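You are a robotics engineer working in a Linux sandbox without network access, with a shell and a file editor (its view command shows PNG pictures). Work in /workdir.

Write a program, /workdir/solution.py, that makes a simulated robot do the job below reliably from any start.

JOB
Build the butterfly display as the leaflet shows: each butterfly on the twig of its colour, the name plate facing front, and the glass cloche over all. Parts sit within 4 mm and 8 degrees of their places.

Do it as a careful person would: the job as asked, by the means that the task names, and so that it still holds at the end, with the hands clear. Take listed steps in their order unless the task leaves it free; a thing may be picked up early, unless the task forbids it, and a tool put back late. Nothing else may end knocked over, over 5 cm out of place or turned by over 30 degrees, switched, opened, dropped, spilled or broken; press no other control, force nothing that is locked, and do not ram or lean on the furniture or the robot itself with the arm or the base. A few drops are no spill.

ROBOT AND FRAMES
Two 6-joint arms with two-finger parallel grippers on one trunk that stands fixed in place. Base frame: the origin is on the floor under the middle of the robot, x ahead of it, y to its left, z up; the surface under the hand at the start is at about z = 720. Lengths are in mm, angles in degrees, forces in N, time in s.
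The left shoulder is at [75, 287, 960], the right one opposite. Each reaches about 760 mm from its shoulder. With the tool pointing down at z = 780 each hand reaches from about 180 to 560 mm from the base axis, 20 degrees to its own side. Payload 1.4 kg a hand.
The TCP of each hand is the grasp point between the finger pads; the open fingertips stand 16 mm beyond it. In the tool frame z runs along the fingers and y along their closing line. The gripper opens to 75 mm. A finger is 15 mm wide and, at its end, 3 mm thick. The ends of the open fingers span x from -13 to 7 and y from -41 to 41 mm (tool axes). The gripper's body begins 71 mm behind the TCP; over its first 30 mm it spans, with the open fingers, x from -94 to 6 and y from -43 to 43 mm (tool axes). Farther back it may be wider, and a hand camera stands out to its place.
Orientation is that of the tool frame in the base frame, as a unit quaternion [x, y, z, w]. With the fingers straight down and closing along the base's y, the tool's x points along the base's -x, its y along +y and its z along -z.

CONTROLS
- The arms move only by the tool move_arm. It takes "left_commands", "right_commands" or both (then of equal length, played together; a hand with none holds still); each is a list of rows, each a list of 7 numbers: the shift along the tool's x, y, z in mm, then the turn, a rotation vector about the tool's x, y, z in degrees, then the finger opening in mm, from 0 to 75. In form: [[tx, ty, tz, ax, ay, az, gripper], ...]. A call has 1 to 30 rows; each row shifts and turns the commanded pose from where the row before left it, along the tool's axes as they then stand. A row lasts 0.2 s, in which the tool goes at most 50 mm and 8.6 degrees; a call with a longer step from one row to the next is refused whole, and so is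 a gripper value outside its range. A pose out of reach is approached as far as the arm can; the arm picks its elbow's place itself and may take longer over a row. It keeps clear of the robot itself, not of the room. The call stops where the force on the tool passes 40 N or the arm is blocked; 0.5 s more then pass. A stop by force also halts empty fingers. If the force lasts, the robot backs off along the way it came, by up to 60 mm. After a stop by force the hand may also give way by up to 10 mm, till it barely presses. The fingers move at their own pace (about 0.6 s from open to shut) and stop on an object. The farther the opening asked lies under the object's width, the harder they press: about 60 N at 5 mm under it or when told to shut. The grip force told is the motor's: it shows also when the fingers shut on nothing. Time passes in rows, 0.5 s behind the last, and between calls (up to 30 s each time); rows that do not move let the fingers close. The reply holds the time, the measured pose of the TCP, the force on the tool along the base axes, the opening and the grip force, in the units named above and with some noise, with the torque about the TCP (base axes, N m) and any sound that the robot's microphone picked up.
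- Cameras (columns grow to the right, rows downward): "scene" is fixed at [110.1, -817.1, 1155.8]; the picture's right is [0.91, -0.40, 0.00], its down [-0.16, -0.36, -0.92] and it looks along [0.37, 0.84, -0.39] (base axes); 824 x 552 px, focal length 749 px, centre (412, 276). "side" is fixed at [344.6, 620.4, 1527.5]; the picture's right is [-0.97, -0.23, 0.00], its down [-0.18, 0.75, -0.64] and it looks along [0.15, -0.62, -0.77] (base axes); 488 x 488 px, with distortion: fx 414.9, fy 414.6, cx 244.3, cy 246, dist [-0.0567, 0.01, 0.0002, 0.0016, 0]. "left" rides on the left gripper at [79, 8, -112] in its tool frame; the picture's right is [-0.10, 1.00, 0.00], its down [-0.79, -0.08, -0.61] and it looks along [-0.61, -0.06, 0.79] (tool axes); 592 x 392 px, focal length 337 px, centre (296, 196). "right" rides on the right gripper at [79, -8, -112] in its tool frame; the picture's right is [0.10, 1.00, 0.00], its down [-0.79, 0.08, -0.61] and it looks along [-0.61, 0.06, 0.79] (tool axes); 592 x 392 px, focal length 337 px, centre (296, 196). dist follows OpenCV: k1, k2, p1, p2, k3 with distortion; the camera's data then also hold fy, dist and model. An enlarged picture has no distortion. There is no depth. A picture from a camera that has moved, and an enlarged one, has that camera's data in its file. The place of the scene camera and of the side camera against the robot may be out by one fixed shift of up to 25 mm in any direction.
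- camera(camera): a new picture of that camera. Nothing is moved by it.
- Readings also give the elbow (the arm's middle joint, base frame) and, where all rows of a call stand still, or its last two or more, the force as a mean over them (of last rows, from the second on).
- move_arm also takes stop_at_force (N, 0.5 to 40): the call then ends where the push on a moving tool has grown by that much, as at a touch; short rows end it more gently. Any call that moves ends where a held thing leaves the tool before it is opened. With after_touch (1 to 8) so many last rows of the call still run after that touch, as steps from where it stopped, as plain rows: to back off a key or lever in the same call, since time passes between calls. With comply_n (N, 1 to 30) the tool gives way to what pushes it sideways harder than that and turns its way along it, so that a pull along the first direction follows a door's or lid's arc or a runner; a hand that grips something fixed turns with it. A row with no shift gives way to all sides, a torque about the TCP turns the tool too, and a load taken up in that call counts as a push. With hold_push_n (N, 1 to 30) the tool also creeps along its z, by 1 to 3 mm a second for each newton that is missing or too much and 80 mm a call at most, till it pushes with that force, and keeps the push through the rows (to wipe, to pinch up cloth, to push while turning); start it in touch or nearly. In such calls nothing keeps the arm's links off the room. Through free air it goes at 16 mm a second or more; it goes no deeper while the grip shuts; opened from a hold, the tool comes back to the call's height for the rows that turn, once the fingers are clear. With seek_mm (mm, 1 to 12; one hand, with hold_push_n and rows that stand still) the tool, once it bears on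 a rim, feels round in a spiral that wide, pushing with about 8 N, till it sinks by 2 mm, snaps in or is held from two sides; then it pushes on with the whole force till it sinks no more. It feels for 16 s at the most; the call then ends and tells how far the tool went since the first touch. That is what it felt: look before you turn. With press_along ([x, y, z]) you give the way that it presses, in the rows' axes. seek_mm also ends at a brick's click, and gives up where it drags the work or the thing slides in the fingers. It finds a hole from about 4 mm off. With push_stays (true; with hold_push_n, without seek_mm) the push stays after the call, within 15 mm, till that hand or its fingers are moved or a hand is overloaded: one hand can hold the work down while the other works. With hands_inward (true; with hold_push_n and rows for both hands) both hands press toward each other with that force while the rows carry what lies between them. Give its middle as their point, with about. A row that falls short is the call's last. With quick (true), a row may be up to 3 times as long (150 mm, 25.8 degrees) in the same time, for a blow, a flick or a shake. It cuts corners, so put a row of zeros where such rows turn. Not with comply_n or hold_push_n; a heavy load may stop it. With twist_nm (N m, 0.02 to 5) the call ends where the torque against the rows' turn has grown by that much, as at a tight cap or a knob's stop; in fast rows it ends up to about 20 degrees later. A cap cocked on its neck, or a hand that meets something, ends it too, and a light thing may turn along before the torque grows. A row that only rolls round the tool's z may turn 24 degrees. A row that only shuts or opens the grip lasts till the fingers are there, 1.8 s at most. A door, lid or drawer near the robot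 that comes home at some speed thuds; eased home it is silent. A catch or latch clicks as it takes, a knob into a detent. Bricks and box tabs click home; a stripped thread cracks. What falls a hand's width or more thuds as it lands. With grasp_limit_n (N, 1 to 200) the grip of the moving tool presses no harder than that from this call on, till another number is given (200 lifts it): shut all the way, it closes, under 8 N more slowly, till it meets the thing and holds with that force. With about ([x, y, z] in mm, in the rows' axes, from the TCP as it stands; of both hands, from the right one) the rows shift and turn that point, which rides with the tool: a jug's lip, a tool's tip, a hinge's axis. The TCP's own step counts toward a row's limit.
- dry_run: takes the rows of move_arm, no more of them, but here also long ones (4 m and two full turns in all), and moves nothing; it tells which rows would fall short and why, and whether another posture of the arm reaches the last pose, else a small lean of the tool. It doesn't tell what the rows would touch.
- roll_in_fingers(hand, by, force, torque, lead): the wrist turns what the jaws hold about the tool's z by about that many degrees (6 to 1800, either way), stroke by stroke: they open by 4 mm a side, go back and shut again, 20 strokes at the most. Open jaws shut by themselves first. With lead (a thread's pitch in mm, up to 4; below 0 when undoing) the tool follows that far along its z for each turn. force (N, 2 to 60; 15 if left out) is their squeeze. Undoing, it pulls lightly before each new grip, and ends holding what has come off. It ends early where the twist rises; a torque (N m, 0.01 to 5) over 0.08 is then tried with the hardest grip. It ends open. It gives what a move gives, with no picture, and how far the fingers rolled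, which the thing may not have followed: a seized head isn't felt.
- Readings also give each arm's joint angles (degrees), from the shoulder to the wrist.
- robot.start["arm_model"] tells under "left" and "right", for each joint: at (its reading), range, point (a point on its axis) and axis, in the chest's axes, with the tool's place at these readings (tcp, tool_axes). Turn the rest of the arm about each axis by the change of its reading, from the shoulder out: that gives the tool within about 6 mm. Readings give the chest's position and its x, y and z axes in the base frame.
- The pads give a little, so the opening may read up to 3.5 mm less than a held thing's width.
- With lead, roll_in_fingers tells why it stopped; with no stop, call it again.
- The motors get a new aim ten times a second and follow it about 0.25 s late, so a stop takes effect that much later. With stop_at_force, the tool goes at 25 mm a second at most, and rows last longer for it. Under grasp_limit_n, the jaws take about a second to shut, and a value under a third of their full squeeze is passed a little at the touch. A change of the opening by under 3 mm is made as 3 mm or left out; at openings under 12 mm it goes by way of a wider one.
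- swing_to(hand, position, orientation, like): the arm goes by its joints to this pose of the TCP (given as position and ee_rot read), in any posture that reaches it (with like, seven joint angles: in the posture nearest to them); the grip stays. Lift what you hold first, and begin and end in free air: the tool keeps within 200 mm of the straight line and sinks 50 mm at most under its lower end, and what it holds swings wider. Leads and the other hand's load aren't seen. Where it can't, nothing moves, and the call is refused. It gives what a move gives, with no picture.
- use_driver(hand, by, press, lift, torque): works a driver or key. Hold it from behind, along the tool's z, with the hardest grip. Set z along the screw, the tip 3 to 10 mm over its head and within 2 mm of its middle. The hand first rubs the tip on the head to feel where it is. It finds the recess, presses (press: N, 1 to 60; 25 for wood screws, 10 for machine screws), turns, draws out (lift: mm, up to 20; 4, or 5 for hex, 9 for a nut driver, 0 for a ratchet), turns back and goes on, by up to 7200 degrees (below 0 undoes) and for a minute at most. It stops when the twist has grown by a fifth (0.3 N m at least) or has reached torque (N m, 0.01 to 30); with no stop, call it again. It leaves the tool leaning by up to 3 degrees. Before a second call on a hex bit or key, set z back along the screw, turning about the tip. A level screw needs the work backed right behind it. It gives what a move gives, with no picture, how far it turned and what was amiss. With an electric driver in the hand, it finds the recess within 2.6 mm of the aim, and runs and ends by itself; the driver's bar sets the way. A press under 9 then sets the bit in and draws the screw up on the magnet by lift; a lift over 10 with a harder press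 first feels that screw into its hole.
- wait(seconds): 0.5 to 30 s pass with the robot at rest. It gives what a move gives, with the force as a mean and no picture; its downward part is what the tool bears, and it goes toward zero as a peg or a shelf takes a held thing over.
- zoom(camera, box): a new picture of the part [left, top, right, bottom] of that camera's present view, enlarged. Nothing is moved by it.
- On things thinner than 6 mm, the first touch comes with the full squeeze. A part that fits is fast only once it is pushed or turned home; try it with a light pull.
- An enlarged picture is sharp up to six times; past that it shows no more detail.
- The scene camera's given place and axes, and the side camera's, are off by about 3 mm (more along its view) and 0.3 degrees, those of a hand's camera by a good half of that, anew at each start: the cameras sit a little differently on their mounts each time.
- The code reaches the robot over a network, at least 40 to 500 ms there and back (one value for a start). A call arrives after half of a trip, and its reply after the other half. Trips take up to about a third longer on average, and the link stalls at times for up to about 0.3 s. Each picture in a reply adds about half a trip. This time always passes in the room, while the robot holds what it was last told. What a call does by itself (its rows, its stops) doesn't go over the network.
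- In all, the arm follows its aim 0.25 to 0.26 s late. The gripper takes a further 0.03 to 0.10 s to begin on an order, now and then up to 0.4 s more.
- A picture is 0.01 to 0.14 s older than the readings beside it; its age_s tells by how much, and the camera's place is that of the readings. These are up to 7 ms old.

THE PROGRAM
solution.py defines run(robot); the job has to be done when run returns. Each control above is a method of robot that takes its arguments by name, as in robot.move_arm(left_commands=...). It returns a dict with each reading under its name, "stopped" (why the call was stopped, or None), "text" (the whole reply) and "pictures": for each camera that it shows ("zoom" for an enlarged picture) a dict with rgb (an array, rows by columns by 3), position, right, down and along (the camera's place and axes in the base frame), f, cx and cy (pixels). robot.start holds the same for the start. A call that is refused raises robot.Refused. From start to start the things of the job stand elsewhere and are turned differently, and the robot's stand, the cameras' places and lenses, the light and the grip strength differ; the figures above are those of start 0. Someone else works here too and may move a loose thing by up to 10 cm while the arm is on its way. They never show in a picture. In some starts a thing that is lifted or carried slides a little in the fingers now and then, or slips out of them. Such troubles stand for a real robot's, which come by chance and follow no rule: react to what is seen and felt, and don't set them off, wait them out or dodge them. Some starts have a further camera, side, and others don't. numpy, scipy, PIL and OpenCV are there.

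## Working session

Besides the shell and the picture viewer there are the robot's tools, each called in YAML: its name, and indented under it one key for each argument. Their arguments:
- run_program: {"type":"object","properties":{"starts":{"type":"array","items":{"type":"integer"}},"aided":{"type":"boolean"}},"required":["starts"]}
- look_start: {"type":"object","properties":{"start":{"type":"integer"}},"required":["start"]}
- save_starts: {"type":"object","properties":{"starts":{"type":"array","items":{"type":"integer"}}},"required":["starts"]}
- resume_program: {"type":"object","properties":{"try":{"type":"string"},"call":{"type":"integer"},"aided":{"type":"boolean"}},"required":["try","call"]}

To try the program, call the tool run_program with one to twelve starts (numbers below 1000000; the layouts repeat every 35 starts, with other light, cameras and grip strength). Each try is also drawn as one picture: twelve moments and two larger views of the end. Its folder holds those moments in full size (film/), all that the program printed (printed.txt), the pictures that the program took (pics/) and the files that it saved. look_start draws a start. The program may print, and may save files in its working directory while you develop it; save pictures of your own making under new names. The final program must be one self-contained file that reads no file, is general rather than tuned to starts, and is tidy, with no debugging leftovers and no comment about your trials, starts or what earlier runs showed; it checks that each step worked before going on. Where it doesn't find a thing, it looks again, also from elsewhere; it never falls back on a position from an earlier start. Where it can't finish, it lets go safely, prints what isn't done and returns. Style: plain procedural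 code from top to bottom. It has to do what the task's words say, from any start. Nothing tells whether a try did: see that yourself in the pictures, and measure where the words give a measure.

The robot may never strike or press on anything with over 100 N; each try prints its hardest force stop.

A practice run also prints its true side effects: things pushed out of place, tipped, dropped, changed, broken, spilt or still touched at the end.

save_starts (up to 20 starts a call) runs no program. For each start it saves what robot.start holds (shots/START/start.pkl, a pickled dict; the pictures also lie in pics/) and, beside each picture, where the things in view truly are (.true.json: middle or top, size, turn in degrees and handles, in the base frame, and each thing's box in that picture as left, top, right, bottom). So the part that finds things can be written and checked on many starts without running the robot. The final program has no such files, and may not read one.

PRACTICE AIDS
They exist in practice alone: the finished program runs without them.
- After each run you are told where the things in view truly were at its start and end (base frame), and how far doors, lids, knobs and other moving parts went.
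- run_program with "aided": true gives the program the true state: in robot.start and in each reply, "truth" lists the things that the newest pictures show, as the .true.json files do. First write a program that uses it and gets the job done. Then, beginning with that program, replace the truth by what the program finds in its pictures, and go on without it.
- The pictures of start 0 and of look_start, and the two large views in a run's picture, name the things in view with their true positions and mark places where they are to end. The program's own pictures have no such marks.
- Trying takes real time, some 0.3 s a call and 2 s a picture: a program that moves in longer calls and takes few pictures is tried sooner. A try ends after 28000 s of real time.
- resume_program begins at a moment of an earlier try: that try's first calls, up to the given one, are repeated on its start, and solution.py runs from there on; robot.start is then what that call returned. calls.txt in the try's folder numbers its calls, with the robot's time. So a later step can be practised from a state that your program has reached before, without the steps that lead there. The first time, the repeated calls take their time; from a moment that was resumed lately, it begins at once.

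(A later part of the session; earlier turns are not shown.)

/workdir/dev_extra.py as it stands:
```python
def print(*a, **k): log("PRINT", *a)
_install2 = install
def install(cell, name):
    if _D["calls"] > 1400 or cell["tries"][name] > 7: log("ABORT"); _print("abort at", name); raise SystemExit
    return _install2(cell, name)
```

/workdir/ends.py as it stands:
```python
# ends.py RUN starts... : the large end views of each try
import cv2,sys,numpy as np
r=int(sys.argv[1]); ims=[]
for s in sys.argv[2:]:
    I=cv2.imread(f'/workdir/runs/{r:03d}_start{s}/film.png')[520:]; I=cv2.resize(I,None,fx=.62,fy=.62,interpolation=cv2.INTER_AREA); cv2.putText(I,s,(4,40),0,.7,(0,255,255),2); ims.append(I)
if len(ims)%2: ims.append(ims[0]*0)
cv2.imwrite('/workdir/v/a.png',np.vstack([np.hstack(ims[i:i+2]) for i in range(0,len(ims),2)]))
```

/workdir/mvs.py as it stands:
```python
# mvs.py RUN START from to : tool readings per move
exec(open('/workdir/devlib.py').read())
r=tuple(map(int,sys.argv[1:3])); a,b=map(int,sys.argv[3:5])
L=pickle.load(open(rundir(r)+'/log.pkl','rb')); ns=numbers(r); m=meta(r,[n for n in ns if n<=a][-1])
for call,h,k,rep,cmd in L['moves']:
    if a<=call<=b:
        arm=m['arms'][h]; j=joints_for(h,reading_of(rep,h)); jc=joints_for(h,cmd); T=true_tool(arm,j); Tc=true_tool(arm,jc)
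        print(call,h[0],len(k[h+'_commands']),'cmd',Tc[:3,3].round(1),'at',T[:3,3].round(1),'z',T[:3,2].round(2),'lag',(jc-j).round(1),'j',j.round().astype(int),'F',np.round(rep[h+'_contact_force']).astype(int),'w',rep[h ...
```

```bash
cd /workdir && cat src/z_main.py src/f_finding.py
```

```text
# --------------------------------------------------------------------- job

STEPS = (("fir cone", "snail", "toadstool", "name plate"),
         ("lower branch",),
         ("blue butterfly", "white butterfly", "green butterfly", "orange butterfly"),
         ("upper branch",),
         ("pink butterfly", "yellow butterfly", "purple butterfly", "teal butterfly", "red butterfly"),
         ("cloche",))
TRIES = 12


def prepare(cell):
    """Finds the base, learns each arm's errors from it and looks where the parts are."""
    for arm in cell["arms"].values():
        follow(cell, arm, [arm["joints"], REST])
    for _ in range(3):
        find_base(cell)
        if all(calibrate(cell, cell["arms"][hand]) for hand in HANDS[::-1]):
            return take_stock(cell)
    raise Trouble("the hand cameras do not see the base well")


def review(cell):
    """Looks over the display from both sides; small parts that are not seen seated are no longer done."""
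    pictures, middle = [], apply(cell["poses"]["base"], (0, 0, 65 if "upper branch" in cell["done"] else 50))
    for hand, arm in cell["arms"].items():
        if stand_back(cell, arm):
            arm["opening"] = OPEN
        pictures += look_at(cell, arm, middle, 110, 2, (280, 340, 400), np.sign(SHOULDER[hand]) * (0, 0.25, 0))
    follow_base(cell, pictures)
    cell["done"] = [name for name in cell["done"] if name in STANDS or seen_seated(cell, pictures, name)]


def complete(cell, names):
    """Works on these parts until all are seated; a stubborn one waits while the others go in."""
    tries = cell["tries"]
    while any(name not in cell["done"] for name in names):
        name = min((name for name in names if name not in cell["done"]), key=lambda name: tries[name] // 4)
        if tries[name] >= TRIES:
            raise Trouble("the %s would not go into its place" % name)
        tries[name] += 1
        try:
            if install(cell, name):
                cell.update(done=cell["done"] + [name], bumps=[])
                if name in STANDS:
                    seat = seat_of(cell, name)
                    cell["poses"][name] = seat @ spin(2, turn_of(inv(seat) @ cell["poses"][name])[2])
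        except Trouble as trouble:
            print("%s: %s" % (name, trouble))
            if any(arm["holds"] for arm in cell["arms"].values()):
                raise


def run(robot):
    cell = dict(robot=robot, poses={}, hints={}, bumps=[], done=[], tries=dict.fromkeys(SEATS, 0),
                arms={hand: new_arm(robot.start, hand) for hand in HANDS})
    due = []
    try:
        prepare(cell)
        for step in STEPS:
            due += step
            complete(cell, due)
            if len(step) > 1:
                review(cell)
                complete(cell, due[::-1])
    except (Trouble, robot.Refused) as trouble:
        print("Stopped: %s." % trouble)
    for arm in cell["arms"].values():
        try:
            if arm["holds"]:
                set_down(cell, arm)
            stand_back(cell, arm)
        except (Trouble, robot.Refused) as trouble:
            print("The %s hand is not clear: %s." % (arm["hand"], trouble))
    missing = [name for step in STEPS for name in step
               if name not in cell["done"] or (name not in ROUND and abs(yaws_of(cell, name)[0]) > 8)]
    print("Not done: %s." % ", ".join(missing) if missing else "The display is complete.")


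# ----------------------------------------------------------------- finding

BUTTERFLIES = [colour + " butterfly" for colour in (*LOWER_SLEEVES, *UPPER_SLEEVES)]
KEY_COLOURS = {"lower branch": ("green", "blue", "orange"), "upper branch": ("purple", "teal", "pink"),
               "toadstool": ("red",), "snail": ("shell",), "fir cone": ("scales",), "name plate": ("gold",),
               **{name: (name.split()[0], "brown") for name in BUTTERFLIES}}
LEFT_PLACES = [(60, 180), (-130, 190), (-140, 380), (-40, 480)]
RIGHT_PLACES = [(-110, -30), (0, -170), (-50, -330)]
ALL_PLACES = [(x, y) for x in (-150, 50) for y in range(-400, 501, 180)]
LIKELY, SURE = 0.38, 0.55
STANDING, SLIDING, TIGHT = (3, 3, 1, 0.1, 0.1, 0.1), (6, 6, 0.1, 0.01, 0.01, 3), (0.3, 0.04)
FRONT, PIVOT, SHELL, KNOB = np.array([-1.0, 0.0, 0.0]), 9 * UP, 19 * UP, 201 * UP
HOLDERS = {"name plate": shift([(-140, 0, -31)]),
           **dict.fromkeys(BUTTERFLIES, shift([(*at, -31.4) for at in RACK_HOLES]))}
ATTITUDES = frame(Rotation.random(900, 0).as_matrix())
UPRIGHTS = spin(2, np.arange(0, 360, 10.0))
SWEEP = shift(sheet((-120, -120, 0), (240, 0, 0), (0, 240, 0), 6))
STABLE_TILTS = {"fir cone": (0, 90), "snail": (0, 90, 57), "toadstool": (0, 76, 156)}


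def attitudes_of(name):
    """Sets of attitudes in which a part may lie; a butterfly's sides look alike, so it is taken to face front."""
    if name in STABLE_TILTS:
        return [turns @ spin(1, tilt) for tilt in STABLE_TILTS[name]
                for turns in np.split(UPRIGHTS, 3 if tilt == 90 else 1)]
    return [turns[turns[:, 0, 0] > 0] if name in BUTTERFLIES else turns for turns in (UPRIGHTS, ATTITUDES)]


def tumbled(pose):
    """The snail standing and lying in all directions, with its shell where it is."""
    attitudes = np.r_[UPRIGHTS[:1], UPRIGHTS[::3] @ spin(1, 82)]
    return shift(apply(pose, SHELL)) @ attitudes @ shift(-SHELL)


def plausibility(name, pose):
    """Below 1 for a pose in which a part would not rest by itself."""
    unsteady = min(abs(tilt_of(pose) - tilt) for tilt in STABLE_TILTS.get(name, [tilt_of(pose)]))
    return np.interp(unsteady, (15, 35), (1, 0.75))


def best_first(name, found):
    """Sorts (pose, rating) guesses by how well they are rated and how well the part would rest so."""
    return sorted(found, key=lambda guess: -guess[1] * plausibility(name, guess[0]))


def middle_of(name, pose):
    return apply(pose, SHAPES[name]["middle"])


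def focus_of(name, pose, margin):
    """The middle and the radius of the ball that a close picture of a part has to show."""
    if name == "cloche":
        return apply(pose, KNOB), 27 + margin
    return middle_of(name, pose), SHAPES[name]["radius"] + margin


def in_sight(picture, points, blockers=()):
    seen = inside(picture, project(picture, points))
    seen[seen] = ~unseen(picture, points[seen], blockers)
    return seen


def height_over_floor(name, poses):
    corners = SHAPES[name]["hull"]["corners"] @ np.swapaxes(poses[..., :3, :3], -1, -2) + poses[..., None, :3, 3]
    return (corners[..., 2] - floor_under(corners)).min(axis=-1)


def is_free(point, known):
    """Whether a point lies clear of the known things."""
    return all(norm(apply(pose, SHAPES[name]["cloud"]) - point).min() > 6
               for name, pose in known.items() if name != "tray")


def glimpses(pictures, colour, size, known):
    """Points at which patches of a colour, about size mm across, line up in the pictures."""
    heights, lines = np.arange(-42, 150, 2.0), []
    pieces = [piece for name, pose in known.items() if name != "tray" for piece in placed_pieces(name, pose)]
    alike = [(pose @ piece["middle"])[:3] for piece, pose in pieces if piece["colour"] == colour]
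    for picture in pictures:
        eye = picture["pose"][:3, 3]
        for ray, area in zip(*blobs(picture, colour, (0.3 * size / 700) ** 2)):
            line = eye + np.outer((heights - eye[2]) / min(ray[2], -0.3), ray)
            explained = any(norm(np.cross(point - eye, ray)) < 7 for point in alike)
            if ray[2] < -0.3 and 0.35 < np.sqrt(area) * norm(line[0] - eye) / size < 3 and not explained:
                lines.append(np.c_[line, np.full(len(line), 0.6 if hidden(eye, line[:1], pieces)[0] else 1)])
    if not lines:
        return []
    points, weights = np.split(np.concatenate(lines[:300]), [3], axis=1)
    agreed, count = np.zeros(len(points)), np.full(len(points), 1.0)
    for picture in pictures:
        near, wide = (patch_likeness(picture, colour, points, share * size) for share in (0.6, 3))
        seen = in_sight(picture, points)
        agreed, count = agreed + seen * (near - wide), count + seen
    scores = (weights[:, 0] * agreed / count * (np.abs(points[:, 0] + 10) < 280) * (np.abs(points[:, 1]) < 650)
              * ((points[:, 2] < 45) | (norm(points[:, :2]) < 110)))
    chosen = []
    for index in np.argsort(-scores)[:1500]:
        point = points[index]
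        if scores[index] > 0.07 and len(chosen) < 7 and all(norm(point - each) > size for each in chosen):
            if is_free(point, known):
                chosen.append(point)
    return chosen


def wing_colour(pictures, name, pose, spot_sets):
    """The colour that most of a butterfly's wing spots show, if any shows clearly."""
    wings = [spots[(colours == name.split()[0]) & (spots[:, 6] > 0)] for spots, colours in spot_sets]
    votes = {colour: colour_scores(pictures, [(spots, np.full(len(spots), colour)) for spots in wings],
                                   pose[None], 0.5)[0] for colour in (*LOWER_SLEEVES, *UPPER_SLEEVES)}
    return max(votes, key=votes.get) if max(votes.values()) > 0.3 else None


def rating_of(name, fit, blockers):
    """From 0 to 1, how well the pictures bear out a fitted part's outline and each of its colours."""
    pictures, pose = fit["pictures"], fit["pose"]
    spot_sets = [spots_in_sight(picture, name, pose, blockers) for picture in pictures]
    shares = [(max(agreed[0], 0) + 3) / (seen[0] + 5)
              for colour, (agreed, seen) in colour_tallies(pictures, spot_sets, pose[None], 0.5).items()
              if colour not in FAINT] or [0.6]
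    rating = np.sqrt(np.exp(np.mean(np.log(shares))) * fit["support"])
    if name in BUTTERFLIES and pose[2, 3] < 10:
        rating *= {name.split()[0]: 1, None: 0.75}.get(wing_colour(pictures, name, pose, spot_sets), 0.4)
    return rating


def match(cell, pictures, name, pose, doubt, slack=(0.9, 0.15)):
    """Fits a part near a pose to the pictures; gives its pose and a rating from 0 to 1."""
    def best_from(poses):
        fits = [fit_edges(pictures, name, start, doubt, blockers, slack=slack) for start in poses]
        return max(((fit["pose"], rating_of(name, fit, blockers)) for fit in fits), key=lambda guess: guess[1])

    blockers = standing_pieces(cell, [name])
    starts = [pose, search(pictures, name, [pose], doubt, blockers)[0]]
    if name == "snail" and len(pictures) > 1:
        starts += [*pose @ UPRIGHTS[6::6], *starts[1] @ UPRIGHTS[3::6]]
    best = best_from(starts)
    if name in BUTTERFLIES and len(pictures) > 1 and pose[2, 3] > 10 and best[1] < 0.68:
        turned = best_from(pose @ spin(2, np.array([-48, -32, -16, 16, 32, 48])))
        return turned if turned[1] > best[1] + 0.06 else best
    return best


def note_move(cell, name, change):
    """Notes that a thing has moved, and with it all that is seated on it."""
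    cell["poses"][name] = change @ cell["poses"][name]
    for part in cell["done"]:
        if SEATS[part][0] == name and part in cell["poses"]:
            note_move(cell, part, change)


def host_fit(pictures, host, pose, blockers, reaches=NEAR):
    """Fits the cameras to a host that stands at a pose; a branch may have turned and tipped in its socket."""
    return fit_edges(pictures, host, pose, (0.1, 2 if host in STANDS else 0.3), blockers, reaches,
                     (reaches[0] / 2, 0.15))


def host_starts(picture, host, pose, blockers):
    """The poses from which a host is sought, each with its reaches and a handicap; the likeliest first."""
    yield pose, NEAR, 0
    by_colour = search([picture], host, [pose], (6, 0.1), blockers)[0]
    handicap = 0.03 + 0.006 * norm(middle_of(host, by_colour) - middle_of(host, pose))
    yield by_colour, NEAR, handicap
    if host in STANDS:
        turns = np.r_[np.outer((0, -4, 4, -8, 8), UP), ring(4, 0, sides=6)]
        for start, extra in ((pose, 0), (by_colour, handicap)):
            pivot = apply(start, PIVOT)
            upright = moved(start, np.r_[0, 0, 0, turn_of(swing(start[:3, 2], UP))], pivot)
            for turned in moved(upright, np.c_[0 * turns, turns], pivot):
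                yield turned, NEAR, 0.04 + extra
    yield pose, FAR, 0.2 if host in STANDS else 0.05


def registered(cell, pictures, host, blockers=()):
    """The pictures with their cameras placed by a host that they show; None if they do not show it.

    A picture in which the host should be seen, but is not, is marked as adrift.
    """
    known, blockers = cell["poses"][host], standing_pieces(cell, [host]) + list(blockers)
    enough, fits = 0.35 if host == "base" else 0.5, []
    for picture in pictures:
        best = dict(support=enough, pose=known, pictures=[picture])
        for start, reaches, handicap in host_starts(picture, host, known, blockers):
            fit = host_fit([picture], host, start, blockers, reaches)
            best = max(best, dict(fit, support=fit["support"] - handicap), key=lambda each: each["support"])
            if best["support"] > 0.72 or not fit["sought"][0]:
                break
        fits.append(best)
    if all(each["support"] == enough for each in fits):
        return None
    joint = []
    for pose in (each["pose"] for each in fits if each["support"] > enough):
        views = [dict(each["pictures"][0], pose=shift(middle_of(host, pose) - middle_of(host, each["pose"]))
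                      @ each["pictures"][0]["pose"]) for each in fits]
        joint.append(host_fit(views, host, pose, blockers))
    fit = max(joint, key=lambda each: each["support"])
    if host in STANDS:
        note_move(cell, host, shift(apply(known, PIVOT) - apply(fit["pose"], PIVOT)) @ fit["pose"] @ inv(known))
    return [dict(view, pose=cell["poses"][host] @ inv(fit["pose"]) @ view["pose"], adrift=adrift)
            for view, adrift in zip(fit["pictures"], fit["found"] < 0.8 * enough * (fit["sought"] - 10))]


def follow_leads(cell, pictures, name, leads, known):
    """The poses clear of known things that (point, seed poses, weight) leads come to, with ratings, best first."""
    found = []
    for point, seeds, weight in leads:
        views = [picture for picture in pictures if in_sight(picture, point[None])[0]]
        views = sorted(views, key=lambda view: norm(view["pose"][:3, 3] - point))[:4]
        if name in STABLE_TILTS and views and norm(point[:2]) > 110:
            way = unit(sum(unit(view["pose"][:3, 3] - point) for view in views))
            seeds = np.r_[seeds, shift(np.outer(-height_over_floor(name, seeds), way / way[2])) @ seeds]
        heights = height_over_floor(name, seeds)
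        seeds = seeds[(heights > -8) & ((heights < 20) | (norm(point[:2]) < 110))]
        if len(seeds) and views:
            doubt = (2, 8) if len(seeds) > 1 else (1, 2)
            pose, score = search(views, name, seeds, doubt, rounds=5, count=160)
            if is_free(middle_of(name, pose), known):
                found.append((pose, score * weight, views))
    found = sorted(found, key=lambda guess: -guess[1])[:5]
    return best_first(name, [match(cell, views, name, pose, (2, 6)) for pose, _, views in found])


def guesses(cell, pictures, name):
    """Poses that a part may have anywhere in these pictures, with their ratings, best first."""
    if name == "cloche":
        return [cloche_guess(cell, pictures)]
    leads = [(middle_of(name, pose), pose[None], 1) for pose in HOLDERS.get(name, ())]
    found = follow_leads(cell, pictures, name, leads, {})
    known = {other: pose for other, pose in cell["poses"].items() if other not in (name, "cloche")}
    for colour in KEY_COLOURS[name]:
        if found and found[0][1] * plausibility(name, found[0][0]) > 0.68:
            break
        corners = np.concatenate([piece["corners"] for piece in SHAPES[name]["pieces"] if piece["colour"] == colour])
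        key, size = (corners.min(axis=0) + corners.max(axis=0)) / 2, min(np.ptp(corners, axis=0).max(), 25)
        leads = [(point, shift(point) @ turns @ shift(-key), 0.95 ** rank)
                 for rank, point in enumerate(glimpses(pictures, colour, size, known)) for turns in attitudes_of(name)]
        found = best_first(name, found + follow_leads(cell, pictures, name, leads, known))
    return found


def cloche_guess(cell, pictures):
    """The pose of the cloche upright on the tray, found by its rim, and its rating."""
    places = shift(sheet((-150, 100, TRAY), (330, 0, 0), (0, 430, 0), 4))
    scores = colour_scores(pictures, [SPOTS["cloche"]] * len(pictures), places, 3)
    pose, _ = search(pictures, "cloche", places[np.argsort(-scores)[:25]], (2, 2, 0.5, 0, 0, 0))
    return match(cell, pictures, "cloche", pose, STANDING)


def nearer_arm(cell, point):
    return min(cell["arms"].values(), key=lambda arm: norm(apply(arm["mount"], SHOULDER[arm["hand"]]) - point))


def survey(cell, places, count, side=np.zeros(3), arm=None):
    """Wide pictures of these places on the table, by this arm or else by the nearer one."""
    pictures = []
    for place in places:
        point = np.r_[place, -20.0]
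        pictures += look_at(cell, arm or nearer_arm(cell, point), point, 150, count, (340, 400), side)
    return pictures


def mind_cloche(cell, point):
    """Looks where the cloche stands now, if a hand at this point could meet it."""
    known = cell["poses"].get("cloche", shift(50, 350, TRAY))[:3, 3]
    if norm((point - known)[:2]) < 330:
        pictures = look_at(cell, nearer_arm(cell, known), known, 190, 2, (380, 420, 460))
        pose, rating = cloche_guess(cell, pictures)
        if rating > SURE - 0.1:
            cell["poses"]["cloche"] = pose


def follow_base(cell, pictures):
    """Notes where the base stands, if the pictures show that it has been moved; tells whether they show it."""
    known = cell["poses"]["base"]
    places = {name: inv(known) @ cell["poses"][name] for name in cell["done"]}

    def fit_from(start):
        blockers = [piece for name, place in places.items() for piece in placed_pieces(name, start @ place)]
        return fit_edges(pictures, "base", start, SLIDING, blockers, FAR)

    def best_of(poses):
        scores = sum(colour_scores(pictures, [SPOTS[name]] * len(pictures), poses @ place, 2)
                     for name, place in dict(places, base=np.eye(4)).items())
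        return poses[scores.argmax()]

    fit = fit_from(known)
    if fit["support"] < 0.6:
        fit = fit_from(best_of(SWEEP @ known))
        fit = fit_from(best_of(fit["pose"] @ spin(2, np.arange(-60, 60, 1.5))))
    change = inv(known) @ fit["pose"]
    if fit["support"] > 0.6 and (norm(change[:2, 3]) > 2.5 or abs(turn_of(change)[2]) > 1.5):
        note_move(cell, "base", fit["pose"] @ inv(known))
    return fit["support"] > 0.6


def seek_base(cell):
    """Looks for the base with a free hand, round where it was last seen."""
    arm = next(arm for arm in cell["arms"].values() if not arm["holds"])
    follow_base(cell, look_at(cell, arm, cell["poses"]["base"][:3, 3], 190, 3, (380, 420, 460)))


def survey_tray(cell, arm, places, side=np.zeros(3)):
    """Pictures of places on the tray; where the base stood off its place, the arm's frame is set by the tray."""
    pictures = survey(cell, places, 2, side, arm)
    swept = search(pictures, "tray", SWEEP @ spin(2, heading(arm["mount"][:, 0])), (4, 4, 0, 0, 0, 2))[0]
    fits = [fit_edges(pictures, "tray", start, SLIDING, reaches=FAR)
            for start in (np.eye(4), inv(cell["poses"]["base"]), swept)]
    best = max(fits, key=lambda fit: fit["support"])
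    if best["support"] < fits[0]["support"] + 0.15 or norm(best["pose"][:2, 3]) < 8:
        return pictures
    arm["mount"] = inv(best["pose"]) @ arm["mount"]
    cell["poses"]["base"] = inv(best["pose"])
    return survey(cell, places, 2, side, arm)


def take_stock(cell):
    """Looks over the tray and notes where each part lies, or seems to."""
    pictures = survey_tray(cell, cell["arms"]["left"], LEFT_PLACES)
    pose, rating = cloche_guess(cell, pictures)
    if rating > SURE - 0.1:
        cell["poses"]["cloche"] = pose
    pictures += survey_tray(cell, cell["arms"]["right"], RIGHT_PLACES, FRONT)
    for name in sorted(KEY_COLOURS, key=lambda name: name in RINGS):
        for pose, rating in guesses(cell, pictures, name)[:1]:
            if rating > LIKELY:
                cell["poses"][name] = pose


def inspect(cell, name, pose):
    """Looks closely at a place where a part should be; tells whether it is there."""
    (point, radius), host = focus_of(name, pose, 25), SEATS[name][0]
    near = host in cell["poses"] and norm(seat_of(cell, name)[:3, 3] - pose[:3, 3]) < 15
    arm, side = nearer_arm(cell, point), pose[:3, :3] @ FRONT * (name in HOLDERS and not near)
    if name == "cloche" and not near:
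        pictures = look_at(cell, arm, pose[:3, 3], 105, 3, (300, 350, 400, 450))
    else:
        pictures = look_at(cell, arm, point, radius, 2 + (name in RINGS), (200, 250, 320, 380),
                           -side if side[2] < -0.4 else side)
    if near:
        pictures = registered(cell, pictures, host, placed_pieces(name, pose)) or pictures
    pose, rating = match(cell, pictures, name, pose, STANDING if name == "cloche" else (2, 5))
    if near and rating > SURE - 0.1:
        cell["poses"][name] = pose
        return True
    if rating * plausibility(name, pose) < 0.72:
        pose, rating = best_first(name, [(pose, rating)] + guesses(cell, pictures, name))[0]
    if name == "snail" and not near:
        pose, rating = best_first(name, [match(cell, pictures, name, each, (2, 6))
                                         for each in (pose, *tumbled(pose))])[0]
    if name in RINGS and tilt_of(pose) < 22 and not near:
        pose = moved(pose, np.r_[0, 0, 0, turn_of(swing(pose[:3, 2], UP))], middle_of(name, pose))
    sure = rating > SURE + {"cloche": -0.1, "name plate": 0.08}.get(name, 0)
    if sure:
        cell["poses"][name] = pose
    return sure


def locate(cell, name):
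    """Makes sure where a part lies: where it was last seen, else round there, else anywhere."""
    if name in cell["poses"]:
        last = cell["poses"][name] if name == "cloche" else cell["poses"].pop(name)
        cell["hints"][name] = middle_of(name, last)[:2]
        if inspect(cell, name, last):
            return
    hint = cell["hints"].get(name, (-40, -250 if name in HOLDERS else 300))
    for place in [hint] + sorted(ALL_PLACES, key=lambda place: norm(np.subtract(place, hint))):
        for pose, rating in guesses(cell, survey(cell, [place], 3), name)[:2]:
            if rating > LIKELY and inspect(cell, name, pose):
                return
    raise Trouble("it was not found")
```

```bash
cd /workdir && export OMP_NUM_THREADS=1 && python3 mvs.py 42 176 786 802; cat build.py
```

```text
788 r 6 cmd [ 21.3 -41.2 121.3] at [ 22.7 -39.9 123.3] z [ 0.03  0.24 -0.97] lag [-0.2 -0.1  0.6 -0.2  0.3 -0.1] j [  9  53  53  72  13 111] F [-4  0  0] w 10.6 
789 r 3 cmd [ 22.5 -38.3 122. ] at [ 23.5 -38.  123.7] z [ 0.03  0.25 -0.97] lag [-0.1  0.3 -0.2  0.4  0.1 -0.2] j [  9  53  52  72  13 112] F [-2  0  0] w 10.6 
790 r 3 cmd [ 22.6 -36.6 122. ] at [ 23.4 -37.1 123.8] z [ 0.03  0.25 -0.97] lag [ 0.   0.4 -0.4  0.4  0.1 -0.1] j [  9  53  52  72  13 112] F [-3  0  0] w 10.6 
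793 r 3 cmd [ 22.7 -35.9 119.8] at [ 24.4 -35.9 122.6] z [ 0.02  0.23 -0.97] lag [ 0.1  0.2  0.1  0.2 -0.3  0. ] j [ 10  54  51  73  13 112] F [-1 -2  0] w 10.6 
794 r 3 cmd [ 22.3 -35.5 123.2] at [ 24.2 -36.  122.5] z [ 0.02  0.23 -0.97] lag [ 0.2 -0.7  1.1 -0.5 -0.3 -0.1] j [ 10  54  51  74  13 112] F [-1  0 -1] w 10.6 
795 r 3 cmd [ 21.6 -35.1 122.3] at [ 23.6 -35.4 120.8] z [ 0.02  0.23 -0.97] lag [ 0.2 -0.8  1.  -0.4 -0.3  0.1] j [ 10  54  51  73  13 112] F [2 0 0] w 10.6 
796 r 4 cmd [ 21.2 -35.  113.4] at [ 25.8 -35.4 116.2] z [ 0.04  0.23 -0.97] lag [ 0.2 -0.2  0.9  0.3 -0.2 -0. ] j [ 10  53  53  71  13 112] F [4 0 1] w 10.6 
797 r 3 cmd [ 19.2 -34.9 108.8] at [ 25.5 -35.5 115.5] z [ 0.03  0.23 -0.97] lag [ 0.2  0.6  0.2  1.  -0.2 -0.2] j [ 10  53  53  71  12 112] F [0 0 1] w 10.6 
800 r 5 cmd [ 22.1 -35.3 123.9] at [ 22.7 -35.1 119.8] z [ 0.02  0.23 -0.97] lag [ 0.  -0.3 -0.4  0.6 -0.1 -0.2] j [ 10  53  53  72  13 112] F [ 0  0 -2] w 10.6 
801 r 5 cmd [ 21.9 -35.4 139.9] at [ 22.9 -35.4 134.5] z [ 0.02  0.23 -0.97] lag [ 0.  -0.3 -0.6  0.9 -0.1 -0.2] j [ 10  53  49  76  13 112] F [ 1 -1  0] w 10.6 
802 r 3 cmd [ 21.5 -35.  143.4] at [ 22.6 -34.9 138. ] z [ 0.02  0.23 -0.97] lag [-0.  -0.4 -0.5  0.8  0.  -0.3] j [ 10  53  48  76  13 112] F [ 0  0 -1] w 10.6 
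# build.py [final] [resume RUN START CALL]
import glob,sys,base64
s=''.join(open(f).read() for f in sorted(glob.glob('/workdir/src/*.py')))
if 'final' not in sys.argv:
    extra=open('/workdir/dev_extra.py').read()
    if 'resume' in sys.argv:
        r,st,c=map(int,sys.argv[sys.argv.index('resume')+1:][:3])
        f=glob.glob(f'/workdir/runs/{r:03d}_start{st}*/cp{c:04d}.pkl')[0]
        extra+=f'\nimport base64\ndef prepare(cell):\n    cell.update(_pk.loads(base64.b64decode({base64.b64encode(open(f,"rb").read())!r}))); _D["calls"]={c}; _D["cell"]=cell\n    for a in cell["arms"].values(): a.setdefault("gripped",0); a.setdefault("lead",np.zeros(2)); a.setdefault("drift",np.zeros(3)); a.setdefault("aim",joints_for(a["hand"],a["command"])); a.setdefault("friction",np.zeros(6)); a.setdefault("watched",np.zeros(3))\n'
        extra+='def new_arm(*a): return None\n'
        extra+=f'_review = review\ndef review(cell):\n    if _D["calls"] > {c}: _review(cell)\n'
    for a in sys.argv:
        if a.startswith('until='): extra=extra.replace('if _D["calls"] > 1400','if name.startswith("%s") or _D["calls"] > 1400'%a[6:])
    s+=open('/workdir/dev_tail.py').read().replace('exec(open("/workdir/dev_extra.py").read())',extra)
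open('/workdir/solution.py','w').write(s); print(len(s.split('\n')),'lines')
```

run_program:
  starts: [194,224,228,247,254,269]

```text
start 194: the program ran to its end; ended at 1427 s after 922 calls; force stops 0; side effects: none; picture: runs/043_start194/film.png
truly, at the start (base frame, mm): round cloche base middle [475.0, -57.0, 747.0], turned -92.0 degrees; lower branch middle [414.0, 136.0, 765.0], turned -92.0 degrees; blue butterfly middle [444.0, -316.0, 763.0], turned -92.0 degrees; orange butterfly middle [518.0, -349.0, 763.0], turned -92.0 degrees; white butterfly middle [367.0, -358.0, 763.0], turned -92.0 degrees; green butterfly middle [524.0, -199.0, 763.0], turned -92.0 degrees; upper branch middle [555.0, 120.0, 768.0], turned -92.0 degrees; yellow butterfly middle [364.0, -433.0, 763.0], turned -92.0 degrees; red butterfly middle [521.0, -274.0, 763.0], turned -92.0 degrees; pink butterfly middle [371.0, -283.0, 763.0], turned -92.0 degrees; teal butterfly middle [441.0, -391.0, 763.0], turned -92.0 degrees; purple butterfly middle [447.0, -241.0, 763.0], turned -92.0 degrees; snail shell middle [427.0, 309.0, 744.0], turned 160.0 degrees; toadstool middle [351.0, 345.0, 750.0], turned -178.0 degrees; fir cone middle [338.0, 253.0, 751.0], turned -90.0 degrees; butterfly name plate middle [335.0, -51.0, 748.0], turned -92.0 degrees
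truly, at the end (base frame, mm): round cloche base middle [475.0, -57.0, 747.0], turned -92.0 degrees; lower branch middle [495.0, -57.0, 784.0], turned -92.0 degrees; blue butterfly middle [481.0, -6.0, 816.0], turned -93.0 degrees; orange butterfly middle [476.0, -107.0, 816.0], turned -92.0 degrees; white butterfly middle [519.0, -34.0, 816.0], turned -92.0 degrees; green butterfly middle [517.0, -83.0, 816.0], turned -93.0 degrees; upper branch middle [476.0, -57.0, 837.0], turned -93.0 degrees; yellow butterfly middle [455.0, -25.0, 870.0], turned -92.0 degrees; red butterfly middle [453.0, -85.0, 870.0], turned -94.0 degrees; pink butterfly middle [500.0, -25.0, 870.0], turned -92.0 degrees; teal butterfly middle [500.0, -91.0, 870.0], turned -92.0 degrees; purple butterfly middle [479.0, -57.0, 889.0], turned -93.0 degrees; snail shell middle [441.0, -55.0, 773.0], turned -155.0 degrees; toadstool middle [443.0, -12.0, 778.0], turned -154.0 degrees; fir cone middle [439.0, -99.0, 779.0], turned -17.0 degrees; butterfly name plate middle [416.0, -55.0, 771.0], turned -92.0 degrees

start 224: the program ran to its end; ended at 1338 s after 802 calls; force stops 0; side effects: none; picture: runs/043_start224/film.png
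truly, at the start (base frame, mm): round cloche base middle [422.0, -100.0, 747.0], turned -90.0 degrees; lower branch middle [353.0, 90.0, 765.0], turned -90.0 degrees; blue butterfly middle [402.0, -360.0, 763.0], turned -90.0 degrees; orange butterfly middle [477.0, -390.0, 763.0], turned -90.0 degrees; white butterfly middle [327.0, -405.0, 763.0], turned -90.0 degrees; green butterfly middle [477.0, -240.0, 763.0], turned -90.0 degrees; upper branch middle [560.0, 96.0, 764.0], turned -104.0 degrees; yellow butterfly middle [327.0, -480.0, 763.0], turned -90.0 degrees; red butterfly middle [477.0, -315.0, 763.0], turned -90.0 degrees; pink butterfly middle [327.0, -330.0, 763.0], turned -90.0 degrees; teal butterfly middle [402.0, -435.0, 763.0], turned -90.0 degrees; purple butterfly middle [402.0, -285.0, 763.0], turned -90.0 degrees; snail shell middle [349.0, 180.0, 744.0], turned -177.0 degrees; toadstool middle [326.0, 427.0, 729.0], turned -167.0 degrees; fir cone middle [274.0, 125.0, 751.0], turned 148.0 degrees; butterfly name plate middle [282.0, -100.0, 748.0], turned -90.0 degrees
truly, at the end (base frame, mm): round cloche base middle [422.0, -100.0, 747.0], turned -90.0 degrees; lower branch middle [442.0, -100.0, 784.0], turned -91.0 degrees; blue butterfly middle [425.0, -48.0, 816.0], turned -91.0 degrees; orange butterfly middle [427.0, -153.0, 816.0], turned -91.0 degrees; white butterfly middle [467.0, -75.0, 816.0], turned -92.0 degrees; green butterfly middle [466.0, -124.0, 816.0], turned -89.0 degrees; upper branch middle [423.0, -100.0, 837.0], turned -89.0 degrees; yellow butterfly middle [399.0, -70.0, 870.0], turned -89.0 degrees; red butterfly middle [401.0, -130.0, 870.0], turned -90.0 degrees; pink butterfly middle [446.0, -64.0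, 870.0], turned -90.0 degrees; teal butterfly middle [450.0, -134.0, 870.0], turned -89.0 degrees; purple butterfly middle [426.0, -101.0, 889.0], turned -91.0 degrees; snail shell middle [388.0, -100.0, 773.0], turned 133.0 degrees; toadstool middle [388.0, -57.0, 778.0], turned -169.0 degrees; fir cone middle [388.0, -143.0, 779.0], turned -33.0 degrees; butterfly name plate middle [362.0, -100.0, 771.0], turned -90.0 degrees

start 228: the program ran to its end; ended at 1985 s after 1260 calls; force stops 0; side effects: none; picture: runs/043_start228/film.png
truly, at the start (base frame, mm): round cloche base middle [563.0, -52.0, 747.0], turned -89.0 degrees; lower branch middle [564.0, 128.0, 759.0], turned -88.0 degrees; blue butterfly middle [547.0, -312.0, 763.0], turned -89.0 degrees; orange butterfly middle [622.0, -341.0, 763.0], turned -89.0 degrees; white butterfly middle [472.0, -358.0, 763.0], turned -89.0 degrees; green butterfly middle [620.0, -191.0, 763.0], turned -89.0 degrees; upper branch middle [397.0, 227.0, 764.0], turned -87.0 degrees; yellow butterfly middle [473.0, -433.0, 763.0], turned -89.0 degrees; red butterfly middle [621.0, -266.0, 763.0], turned -89.0 degrees; pink butterfly middle [471.0, -283.0, 763.0], turned -89.0 degrees; teal butterfly middle [548.0, -387.0, 763.0], turned -89.0 degrees; purple butterfly middle [546.0, -237.0, 763.0], turned -89.0 degrees; snail shell middle [486.0, 306.0, 744.0], turned 79.0 degrees; toadstool middle [572.0, 417.0, 741.0], turned -112.0 degrees; fir cone middle [528.0, 423.0, 742.0], turned -108.0 degrees; butterfly name plate middle [423.0, -54.0, 748.0], turned -89.0 degrees
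truly, at the end (base frame, mm): round cloche base middle [563.0, -52.0, 747.0], turned -89.0 degrees; lower branch middle [583.0, -52.0, 784.0], turned -91.0 degrees; blue butterfly middle [567.0, 1.0, 816.0], turned -90.0 degrees; orange butterfly middle [568.0, -105.0, 816.0], turned -88.0 degrees; white butterfly middle [609.0, -28.0, 816.0], turned -92.0 degrees; green butterfly middle [607.0, -76.0, 816.0], turned -91.0 degrees; upper branch middle [564.0, -52.0, 837.0], turned -88.0 degrees; yellow butterfly middle [541.0, -22.0, 870.0], turned -88.0 degrees; red butterfly middle [540.0, -81.0, 870.0], turned -87.0 degrees; pink butterfly middle [588.0, -16.0, 870.0], turned -86.0 degrees; teal butterfly middle [588.0, -86.0, 870.0], turned -86.0 degrees; purple butterfly middle [567.0, -53.0, 889.0], turned -85.0 degrees; snail shell middle [530.0, -52.0, 773.0], turned 0.0 degrees; toadstool middle [529.0, -10.0, 778.0], turned -139.0 degrees; fir cone middle [530.0, -96.0, 779.0], turned 146.0 degrees; butterfly name plate middle [504.0, -52.0, 771.0], turned -90.0 degrees

start 247: the program ran to its end; ended at 1637 s after 999 calls; force stops 0; side effects: none; picture: runs/043_start247/film.png
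truly, at the start (base frame, mm): round cloche base middle [512.0, -90.0, 747.0], turned -89.0 degrees; lower branch middle [439.0, 98.0, 765.0], turned -89.0 degrees; blue butterfly middle [499.0, -350.0, 763.0], turned -89.0 degrees; orange butterfly middle [575.0, -379.0, 763.0], turned -89.0 degrees; white butterfly middle [425.0, -397.0, 763.0], turned -89.0 degrees; green butterfly middle [571.0, -229.0, 763.0], turned -89.0 degrees; upper branch middle [633.0, 88.0, 764.0], turned -171.0 degrees; yellow butterfly middle [427.0, -472.0, 763.0], turned -89.0 degrees; red butterfly middle [573.0, -304.0, 763.0], turned -89.0 degrees; pink butterfly middle [423.0, -322.0, 763.0], turned -89.0 degrees; teal butterfly middle [501.0, -425.0, 763.0], turned -89.0 degrees; purple butterfly middle [497.0, -275.0, 763.0], turned -89.0 degrees; snail shell middle [436.0, 367.0, 735.0], turned 30.0 degrees; toadstool middle [436.0, 250.0, 738.0], turned -101.0 degrees; fir cone middle [380.0, 194.0, 751.0], turned 5.0 degrees; butterfly name plate middle [372.0, -94.0, 748.0], turned -89.0 degrees
truly, at the end (base frame, mm): round cloche base middle [512.0, -90.0, 747.0], turned -89.0 degrees; lower branch middle [533.0, -90.0, 784.0], turned -89.0 degrees; blue butterfly middle [516.0, -38.0, 816.0], turned -88.0 degrees; orange butterfly middle [517.0, -144.0, 816.0], turned -89.0 degrees; white butterfly middle [556.0, -65.0, 816.0], turned -87.0 degrees; green butterfly middle [558.0, -115.0, 816.0], turned -88.0 degrees; upper branch middle [514.0, -90.0, 837.0], turned -88.0 degrees; yellow butterfly middle [490.0, -60.0, 870.0], turned -88.0 degrees; red butterfly middle [490.0, -121.0, 870.0], turned -88.0 degrees; pink butterfly middle [538.0, -55.0, 870.0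], turned -85.0 degrees; teal butterfly middle [537.0, -124.0, 870.0], turned -89.0 degrees; purple butterfly middle [518.0, -89.0, 889.0], turned -88.0 degrees; snail shell middle [479.0, -91.0, 773.0], turned -42.0 degrees; toadstool middle [477.0, -47.0, 778.0], turned 48.0 degrees; fir cone middle [479.0, -133.0, 779.0], turned -102.0 degrees; butterfly name plate middle [453.0, -91.0, 771.0], turned -88.0 degrees

start 254: the program ran to its end; ended at 1240 s after 868 calls; force stops 0; side effects: none; picture: runs/043_start254/film.png
truly, at the start (base frame, mm): round cloche base middle [431.0, -158.0, 747.0], turned -90.0 degrees; lower branch middle [362.0, 32.0, 765.0], turned -90.0 degrees; blue butterfly middle [410.0, -418.0, 763.0], turned -90.0 degrees; orange butterfly middle [485.0, -448.0, 763.0], turned -90.0 degrees; white butterfly middle [335.0, -463.0, 763.0], turned -90.0 degrees; green butterfly middle [485.0, -298.0, 763.0], turned -90.0 degrees; upper branch middle [470.0, 27.0, 764.0], turned -90.0 degrees; yellow butterfly middle [335.0, -538.0, 763.0], turned -90.0 degrees; red butterfly middle [485.0, -373.0, 763.0], turned -90.0 degrees; pink butterfly middle [335.0, -388.0, 763.0], turned -90.0 degrees; teal butterfly middle [410.0, -493.0, 763.0], turned -90.0 degrees; purple butterfly middle [410.0, -343.0, 763.0], turned -90.0 degrees; snail shell middle [340.0, 325.0, 735.0], turned 58.0 degrees; toadstool middle [369.0, 148.0, 750.0], turned -90.0 degrees; fir cone middle [299.0, 275.0, 751.0], turned 70.0 degrees; butterfly name plate middle [291.0, -158.0, 748.0], turned -90.0 degrees
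truly, at the end (base frame, mm): round cloche base middle [431.0, -158.0, 747.0], turned -90.0 degrees; lower branch middle [451.0, -159.0, 784.0], turned -91.0 degrees; blue butterfly middle [435.0, -107.0, 816.0], turned -87.0 degrees; orange butterfly middle [434.0, -212.0, 816.0], turned -89.0 degrees; white butterfly middle [475.0, -133.0, 816.0], turned -88.0 degrees; green butterfly middle [476.0, -185.0, 816.0], turned -88.0 degrees; upper branch middle [432.0, -159.0, 837.0], turned -90.0 degrees; yellow butterfly middle [407.0, -128.0, 870.0], turned -93.0 degrees; red butterfly middle [409.0, -188.0, 870.0], turned -90.0 degrees; pink butterfly middle [457.0, -124.0, 870.0], turned -90.0 degrees; teal butterfly middle [455.0, -194.0, 870.0], turned -90.0 degrees; purple butterfly middle [434.0, -158.0, 889.0], turned -90.0 degrees; snail shell middle [397.0, -159.0, 773.0], turned -37.0 degrees; toadstool middle [397.0, -115.0, 778.0], turned 177.0 degrees; fir cone middle [397.0, -201.0, 779.0], turned 52.0 degrees; butterfly name plate middle [371.0, -158.0, 771.0], turned -90.0 degrees

start 269: the program ran to its end; ended at 1909 s after 1011 calls; force stops 0; side effects: none; picture: runs/043_start269/film.png
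truly, at the start (base frame, mm): round cloche base middle [472.0, -100.0, 747.0], turned -90.0 degrees; lower branch middle [321.0, 47.0, 748.0], turned -175.0 degrees; blue butterfly middle [452.0, -360.0, 763.0], turned -90.0 degrees; orange butterfly middle [527.0, -390.0, 763.0], turned -90.0 degrees; white butterfly middle [377.0, -405.0, 763.0], turned -90.0 degrees; green butterfly middle [527.0, -240.0, 763.0], turned -90.0 degrees; upper branch middle [492.0, 71.0, 754.0], turned 121.0 degrees; yellow butterfly middle [377.0, -480.0, 763.0], turned -90.0 degrees; red butterfly middle [527.0, -315.0, 763.0], turned -90.0 degrees; pink butterfly middle [377.0, -330.0, 763.0], turned -90.0 degrees; teal butterfly middle [452.0, -435.0, 763.0], turned -90.0 degrees; purple butterfly middle [452.0, -285.0, 763.0], turned -90.0 degrees; snail shell middle [324.0, 229.0, 744.0], turned -122.0 degrees; toadstool middle [330.0, 338.0, 750.0], turned -148.0 degrees; fir cone middle [665.0, 131.0, 730.0], turned 90.0 degrees; butterfly name plate middle [332.0, -100.0, 748.0], turned -90.0 degrees
truly, at the end (base frame, mm): round cloche base middle [472.0, -100.0, 747.0], turned -90.0 degrees; lower branch middle [492.0, -100.0, 784.0], turned -90.0 degrees; blue butterfly middle [475.0, -50.0, 816.0], turned -92.0 degrees; orange butterfly middle [476.0, -153.0, 816.0], turned -90.0 degrees; white butterfly middle [517.0, -73.0, 816.0], turned -88.0 degrees; green butterfly middle [518.0, -126.0, 816.0], turned -90.0 degrees; upper branch middle [473.0, -100.0, 837.0], turned -89.0 degrees; yellow butterfly middle [449.0, -71.0, 870.0], turned -92.0 degrees; red butterfly middle [450.0, -130.0, 870.0], turned -90.0 degrees; pink butterfly middle [494.0, -66.0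, 870.0], turned -89.0 degrees; teal butterfly middle [498.0, -133.0, 870.0], turned -90.0 degrees; purple butterfly middle [477.0, -99.0, 889.0], turned -89.0 degrees; snail shell middle [439.0, -100.0, 773.0], turned 47.0 degrees; toadstool middle [438.0, -57.0, 778.0], turned 26.0 degrees; fir cone middle [437.0, -143.0, 779.0], turned 158.0 degrees; butterfly name plate middle [413.0, -100.0, 771.0], turned -90.0 degrees
```

```bash
cd /workdir; ls runs/043_start194 | grep -v -E "^(cp|p[0-9]|fit)" | head -20; ls *.py | tr '\n' ' '; for s in 194 224 228 247 254 269; do echo == $s; grep -hE "DROP|PRINT|ABORT| ! |STOP|is_seated cloche True" runs/043_start$s/log.txt | cut -c1-150; done
```

```text
calls.txt
film
film.png
log.pkl
log.txt
pics
printed.txt
solution.py
bigreg.py bo.py bo2.py br.py brush.py build.py cal0.py cams.py cfit.py cmpb.py col.py cone.py cramp.py dev_extra.py dev_extra_drop.py dev_extra_std.py dev_tail.py devlib.py dry.py e.py e1.py e2.py e3.py ed.py ed_.py ends.py ev.py exp1.py gather.py gather2.py glare.py gold.py gold2.py heldb.py heldm.py kcal.py kcal2.py kerr.py kin.py kin2.py kin3.py km.py lag.py lag2.py lag3.py lag4.py lag5.py lag6.py lag7.py layouts.py lib.py lights.py lights2.py lights3.py lights4.py meas.py mont.py multi.py mv.py mvs.py nogrip.py orn.py pk.py pl.py pl2.py plan.py plate.py plot.py prof.py rates.py reach.py rebench.py recal.py sb.py sfm.py sh.py sight.py sinks.py sk.py slides.py snail.py snailg.py solution.py stock.py sz.py t.py t2.py t3.py weak.py yawb.py yawh.py yw.py == 194
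[132 243s]    ! left None ['heard: thud']
[134 245s] PRINT snail: it is no longer where it was
[144 268s] plan snail merit -69 left [ 2  3 19] y-130 p-70 STOP [-160.  101.  -32.  -38.   50.   12.] (6.2s)
[920 1420s] is_seated cloche True [ 0.1 -2.1  0.2  0.   0.   0. ] (0.0s)
[922 1427s] PRINT The display is complete.
[922 1427s] PRINT calls 922 robot time 1427 real 1692 cpu 220 rss 512
== 224
[800 1331s] is_seated cloche True [-0.6 -1.9  0.8  0.  -0.  -0. ] (0.0s)
[802 1338s] PRINT The display is complete.
[802 1338s] PRINT calls 802 robot time 1338 real 1535 cpu 194 rss 524
== 228
[275 466s] plan lower branch merit -27 left [ 40 -25  41] y-45 p-30 STOP [-85. 190. -32.  -0.  -0. -90.] (3.3s)
[292 501s] PRINT lower branch: it does not sit in the fingers as expected; trying again
[293 504s] plan lower branch merit -20 left [ 40 -25  41] y-45 p-30 STOP [-150.  127.  -36.   -0.    0.  -90.] (2.7s)
[489 800s] plan orange butterfly merit -54 right [ 0  1 20] y-79 p30 STOP [ -95. -305.  -31.    0.    0.   80.] (3.1s)
[560 915s] PRINT orange butterfly: it does not go in; trying again
[591 954s] PRINT orange butterfly: it does not go in; trying again
[612 981s] PRINT orange butterfly: it does not go in; trying again
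[631 1007s] PRINT orange butterfly: it does not go in; trying again
[667 1052s] PRINT orange butterfly: it does not go in; trying again
[668 1054s] plan orange butterfly merit -33 right [-3  0 16] y-101 p-6 STOP [ -95. -305.  -31.    0.    0.  140.] (1.0s)
[695 1098s] PRINT orange butterfly: it does not go in; trying again
[696 1100s] plan orange butterfly merit -42 right [ 1  1 14] y-101 p-6 STOP [ -95. -305.  -31.    0.    0.  120.] (1.7s)
[746 1177s] PRINT orange butterfly: it does not go in; trying again
[824 1287s] PRINT orange butterfly: it does not go in; trying again
[1258 1977s] is_seated cloche True [-1.8 -1.   0.7  0.  -0.  -0. ] (0.0s)
[1260 1984s] PRINT The display is complete.
[1260 1984s] PRINT calls 1260 robot time 1984 real 2394 cpu 269 rss 511
== 247
[180 334s] plan toadstool merit -47 left [ 2  1 34] y20 p120 STOP [-151.  130.  -31.   51.   68.  -81.] (3.7s)
[410 710s] PRINT white butterfly: it does not go in; trying again
[411 712s] plan white butterfly merit -42 right [-2  1 19] y-90 p-21 STOP [ -20. -260.  -31.    0.    0.    0.] (1.5s)
[440 756s] PRINT white butterfly: it does not go in; trying again
[442 760s] plan white butterfly merit -44 right [-2  1 18] y-90 p-23 STOP [ -20. -260.  -31.    0.    0.    0.] (1.8s)
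[587 974s] PRINT orange butterfly: it does not go in; trying again
[997 1630s] is_seated cloche True [-0.1  0.5  0.4 -0.   0.  -0. ] (0.0s)
[999 1637s] PRINT The display is complete.
[999 1637s] PRINT calls 999 robot time 1637 real 1882 cpu 195 rss 506
== 254
[466 674s] PRINT orange butterfly: it does not go in; trying again
[866 1234s] is_seated cloche True [ 0.1 -1.8  0.6  0.   0.   0. ] (0.0s)
[868 1240s] PRINT The display is complete.
[868 1240s] PRINT calls 868 robot time 1240 real 1458 cpu 167 rss 514
== 269
[87 178s] plan fir cone merit -59 left [ 2  0 18] y-10 p125 STOP [-146. -104.  -26.   82.   50.  -63.] (8.0s)
[154 312s]    ! left None ['heard: thud']
[155 312s] PRINT snail: it is no longer where it was
[182 408s] plan lower branch merit 2 right [ 0  0 46] y120 p0 STOP [ 134. -449.  -32.  -37.   26.  111.] (1.5s)
[200 448s] PRINT snail: no grip reaches both the part and its seat
[210 478s] PRINT snail: no grip reaches both the part and its seat
[238 580s] PRINT snail: it has turned in the fingers; trying again
[239 583s] plan snail merit -44 left [ 3 -2 16] y-21 p86 STOP [-165.  105.  -24.  -16.   89.   16.] (4.7s)
[348 779s] plan snail merit -41 right [ 3 -2 21] y-30 p100 STOP [  15. -407.  -25.   99.   21.  -76.] (10.1s)
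[401 888s] PRINT snail: it does not sit in the fingers as expected; trying again
[403 893s] plan snail merit -28 right [ 1  0 16] y-1 p55 STOP [-151. -420.  -36.   -0.   -0.   20.] (4.1s)
[1009 1901s] is_seated cloche True [-1.2 -0.9 -0.2  0.  -0.   0. ] (0.0s)
[1011 1909s] PRINT The display is complete.
[1011 1909s] PRINT calls 1011 robot time 1909 real 2163 cpu 329 rss 518
```

```bash
cd /workdir && python3 ends.py 43 194 224 228 247 254 269
```

```text
(no output)
```

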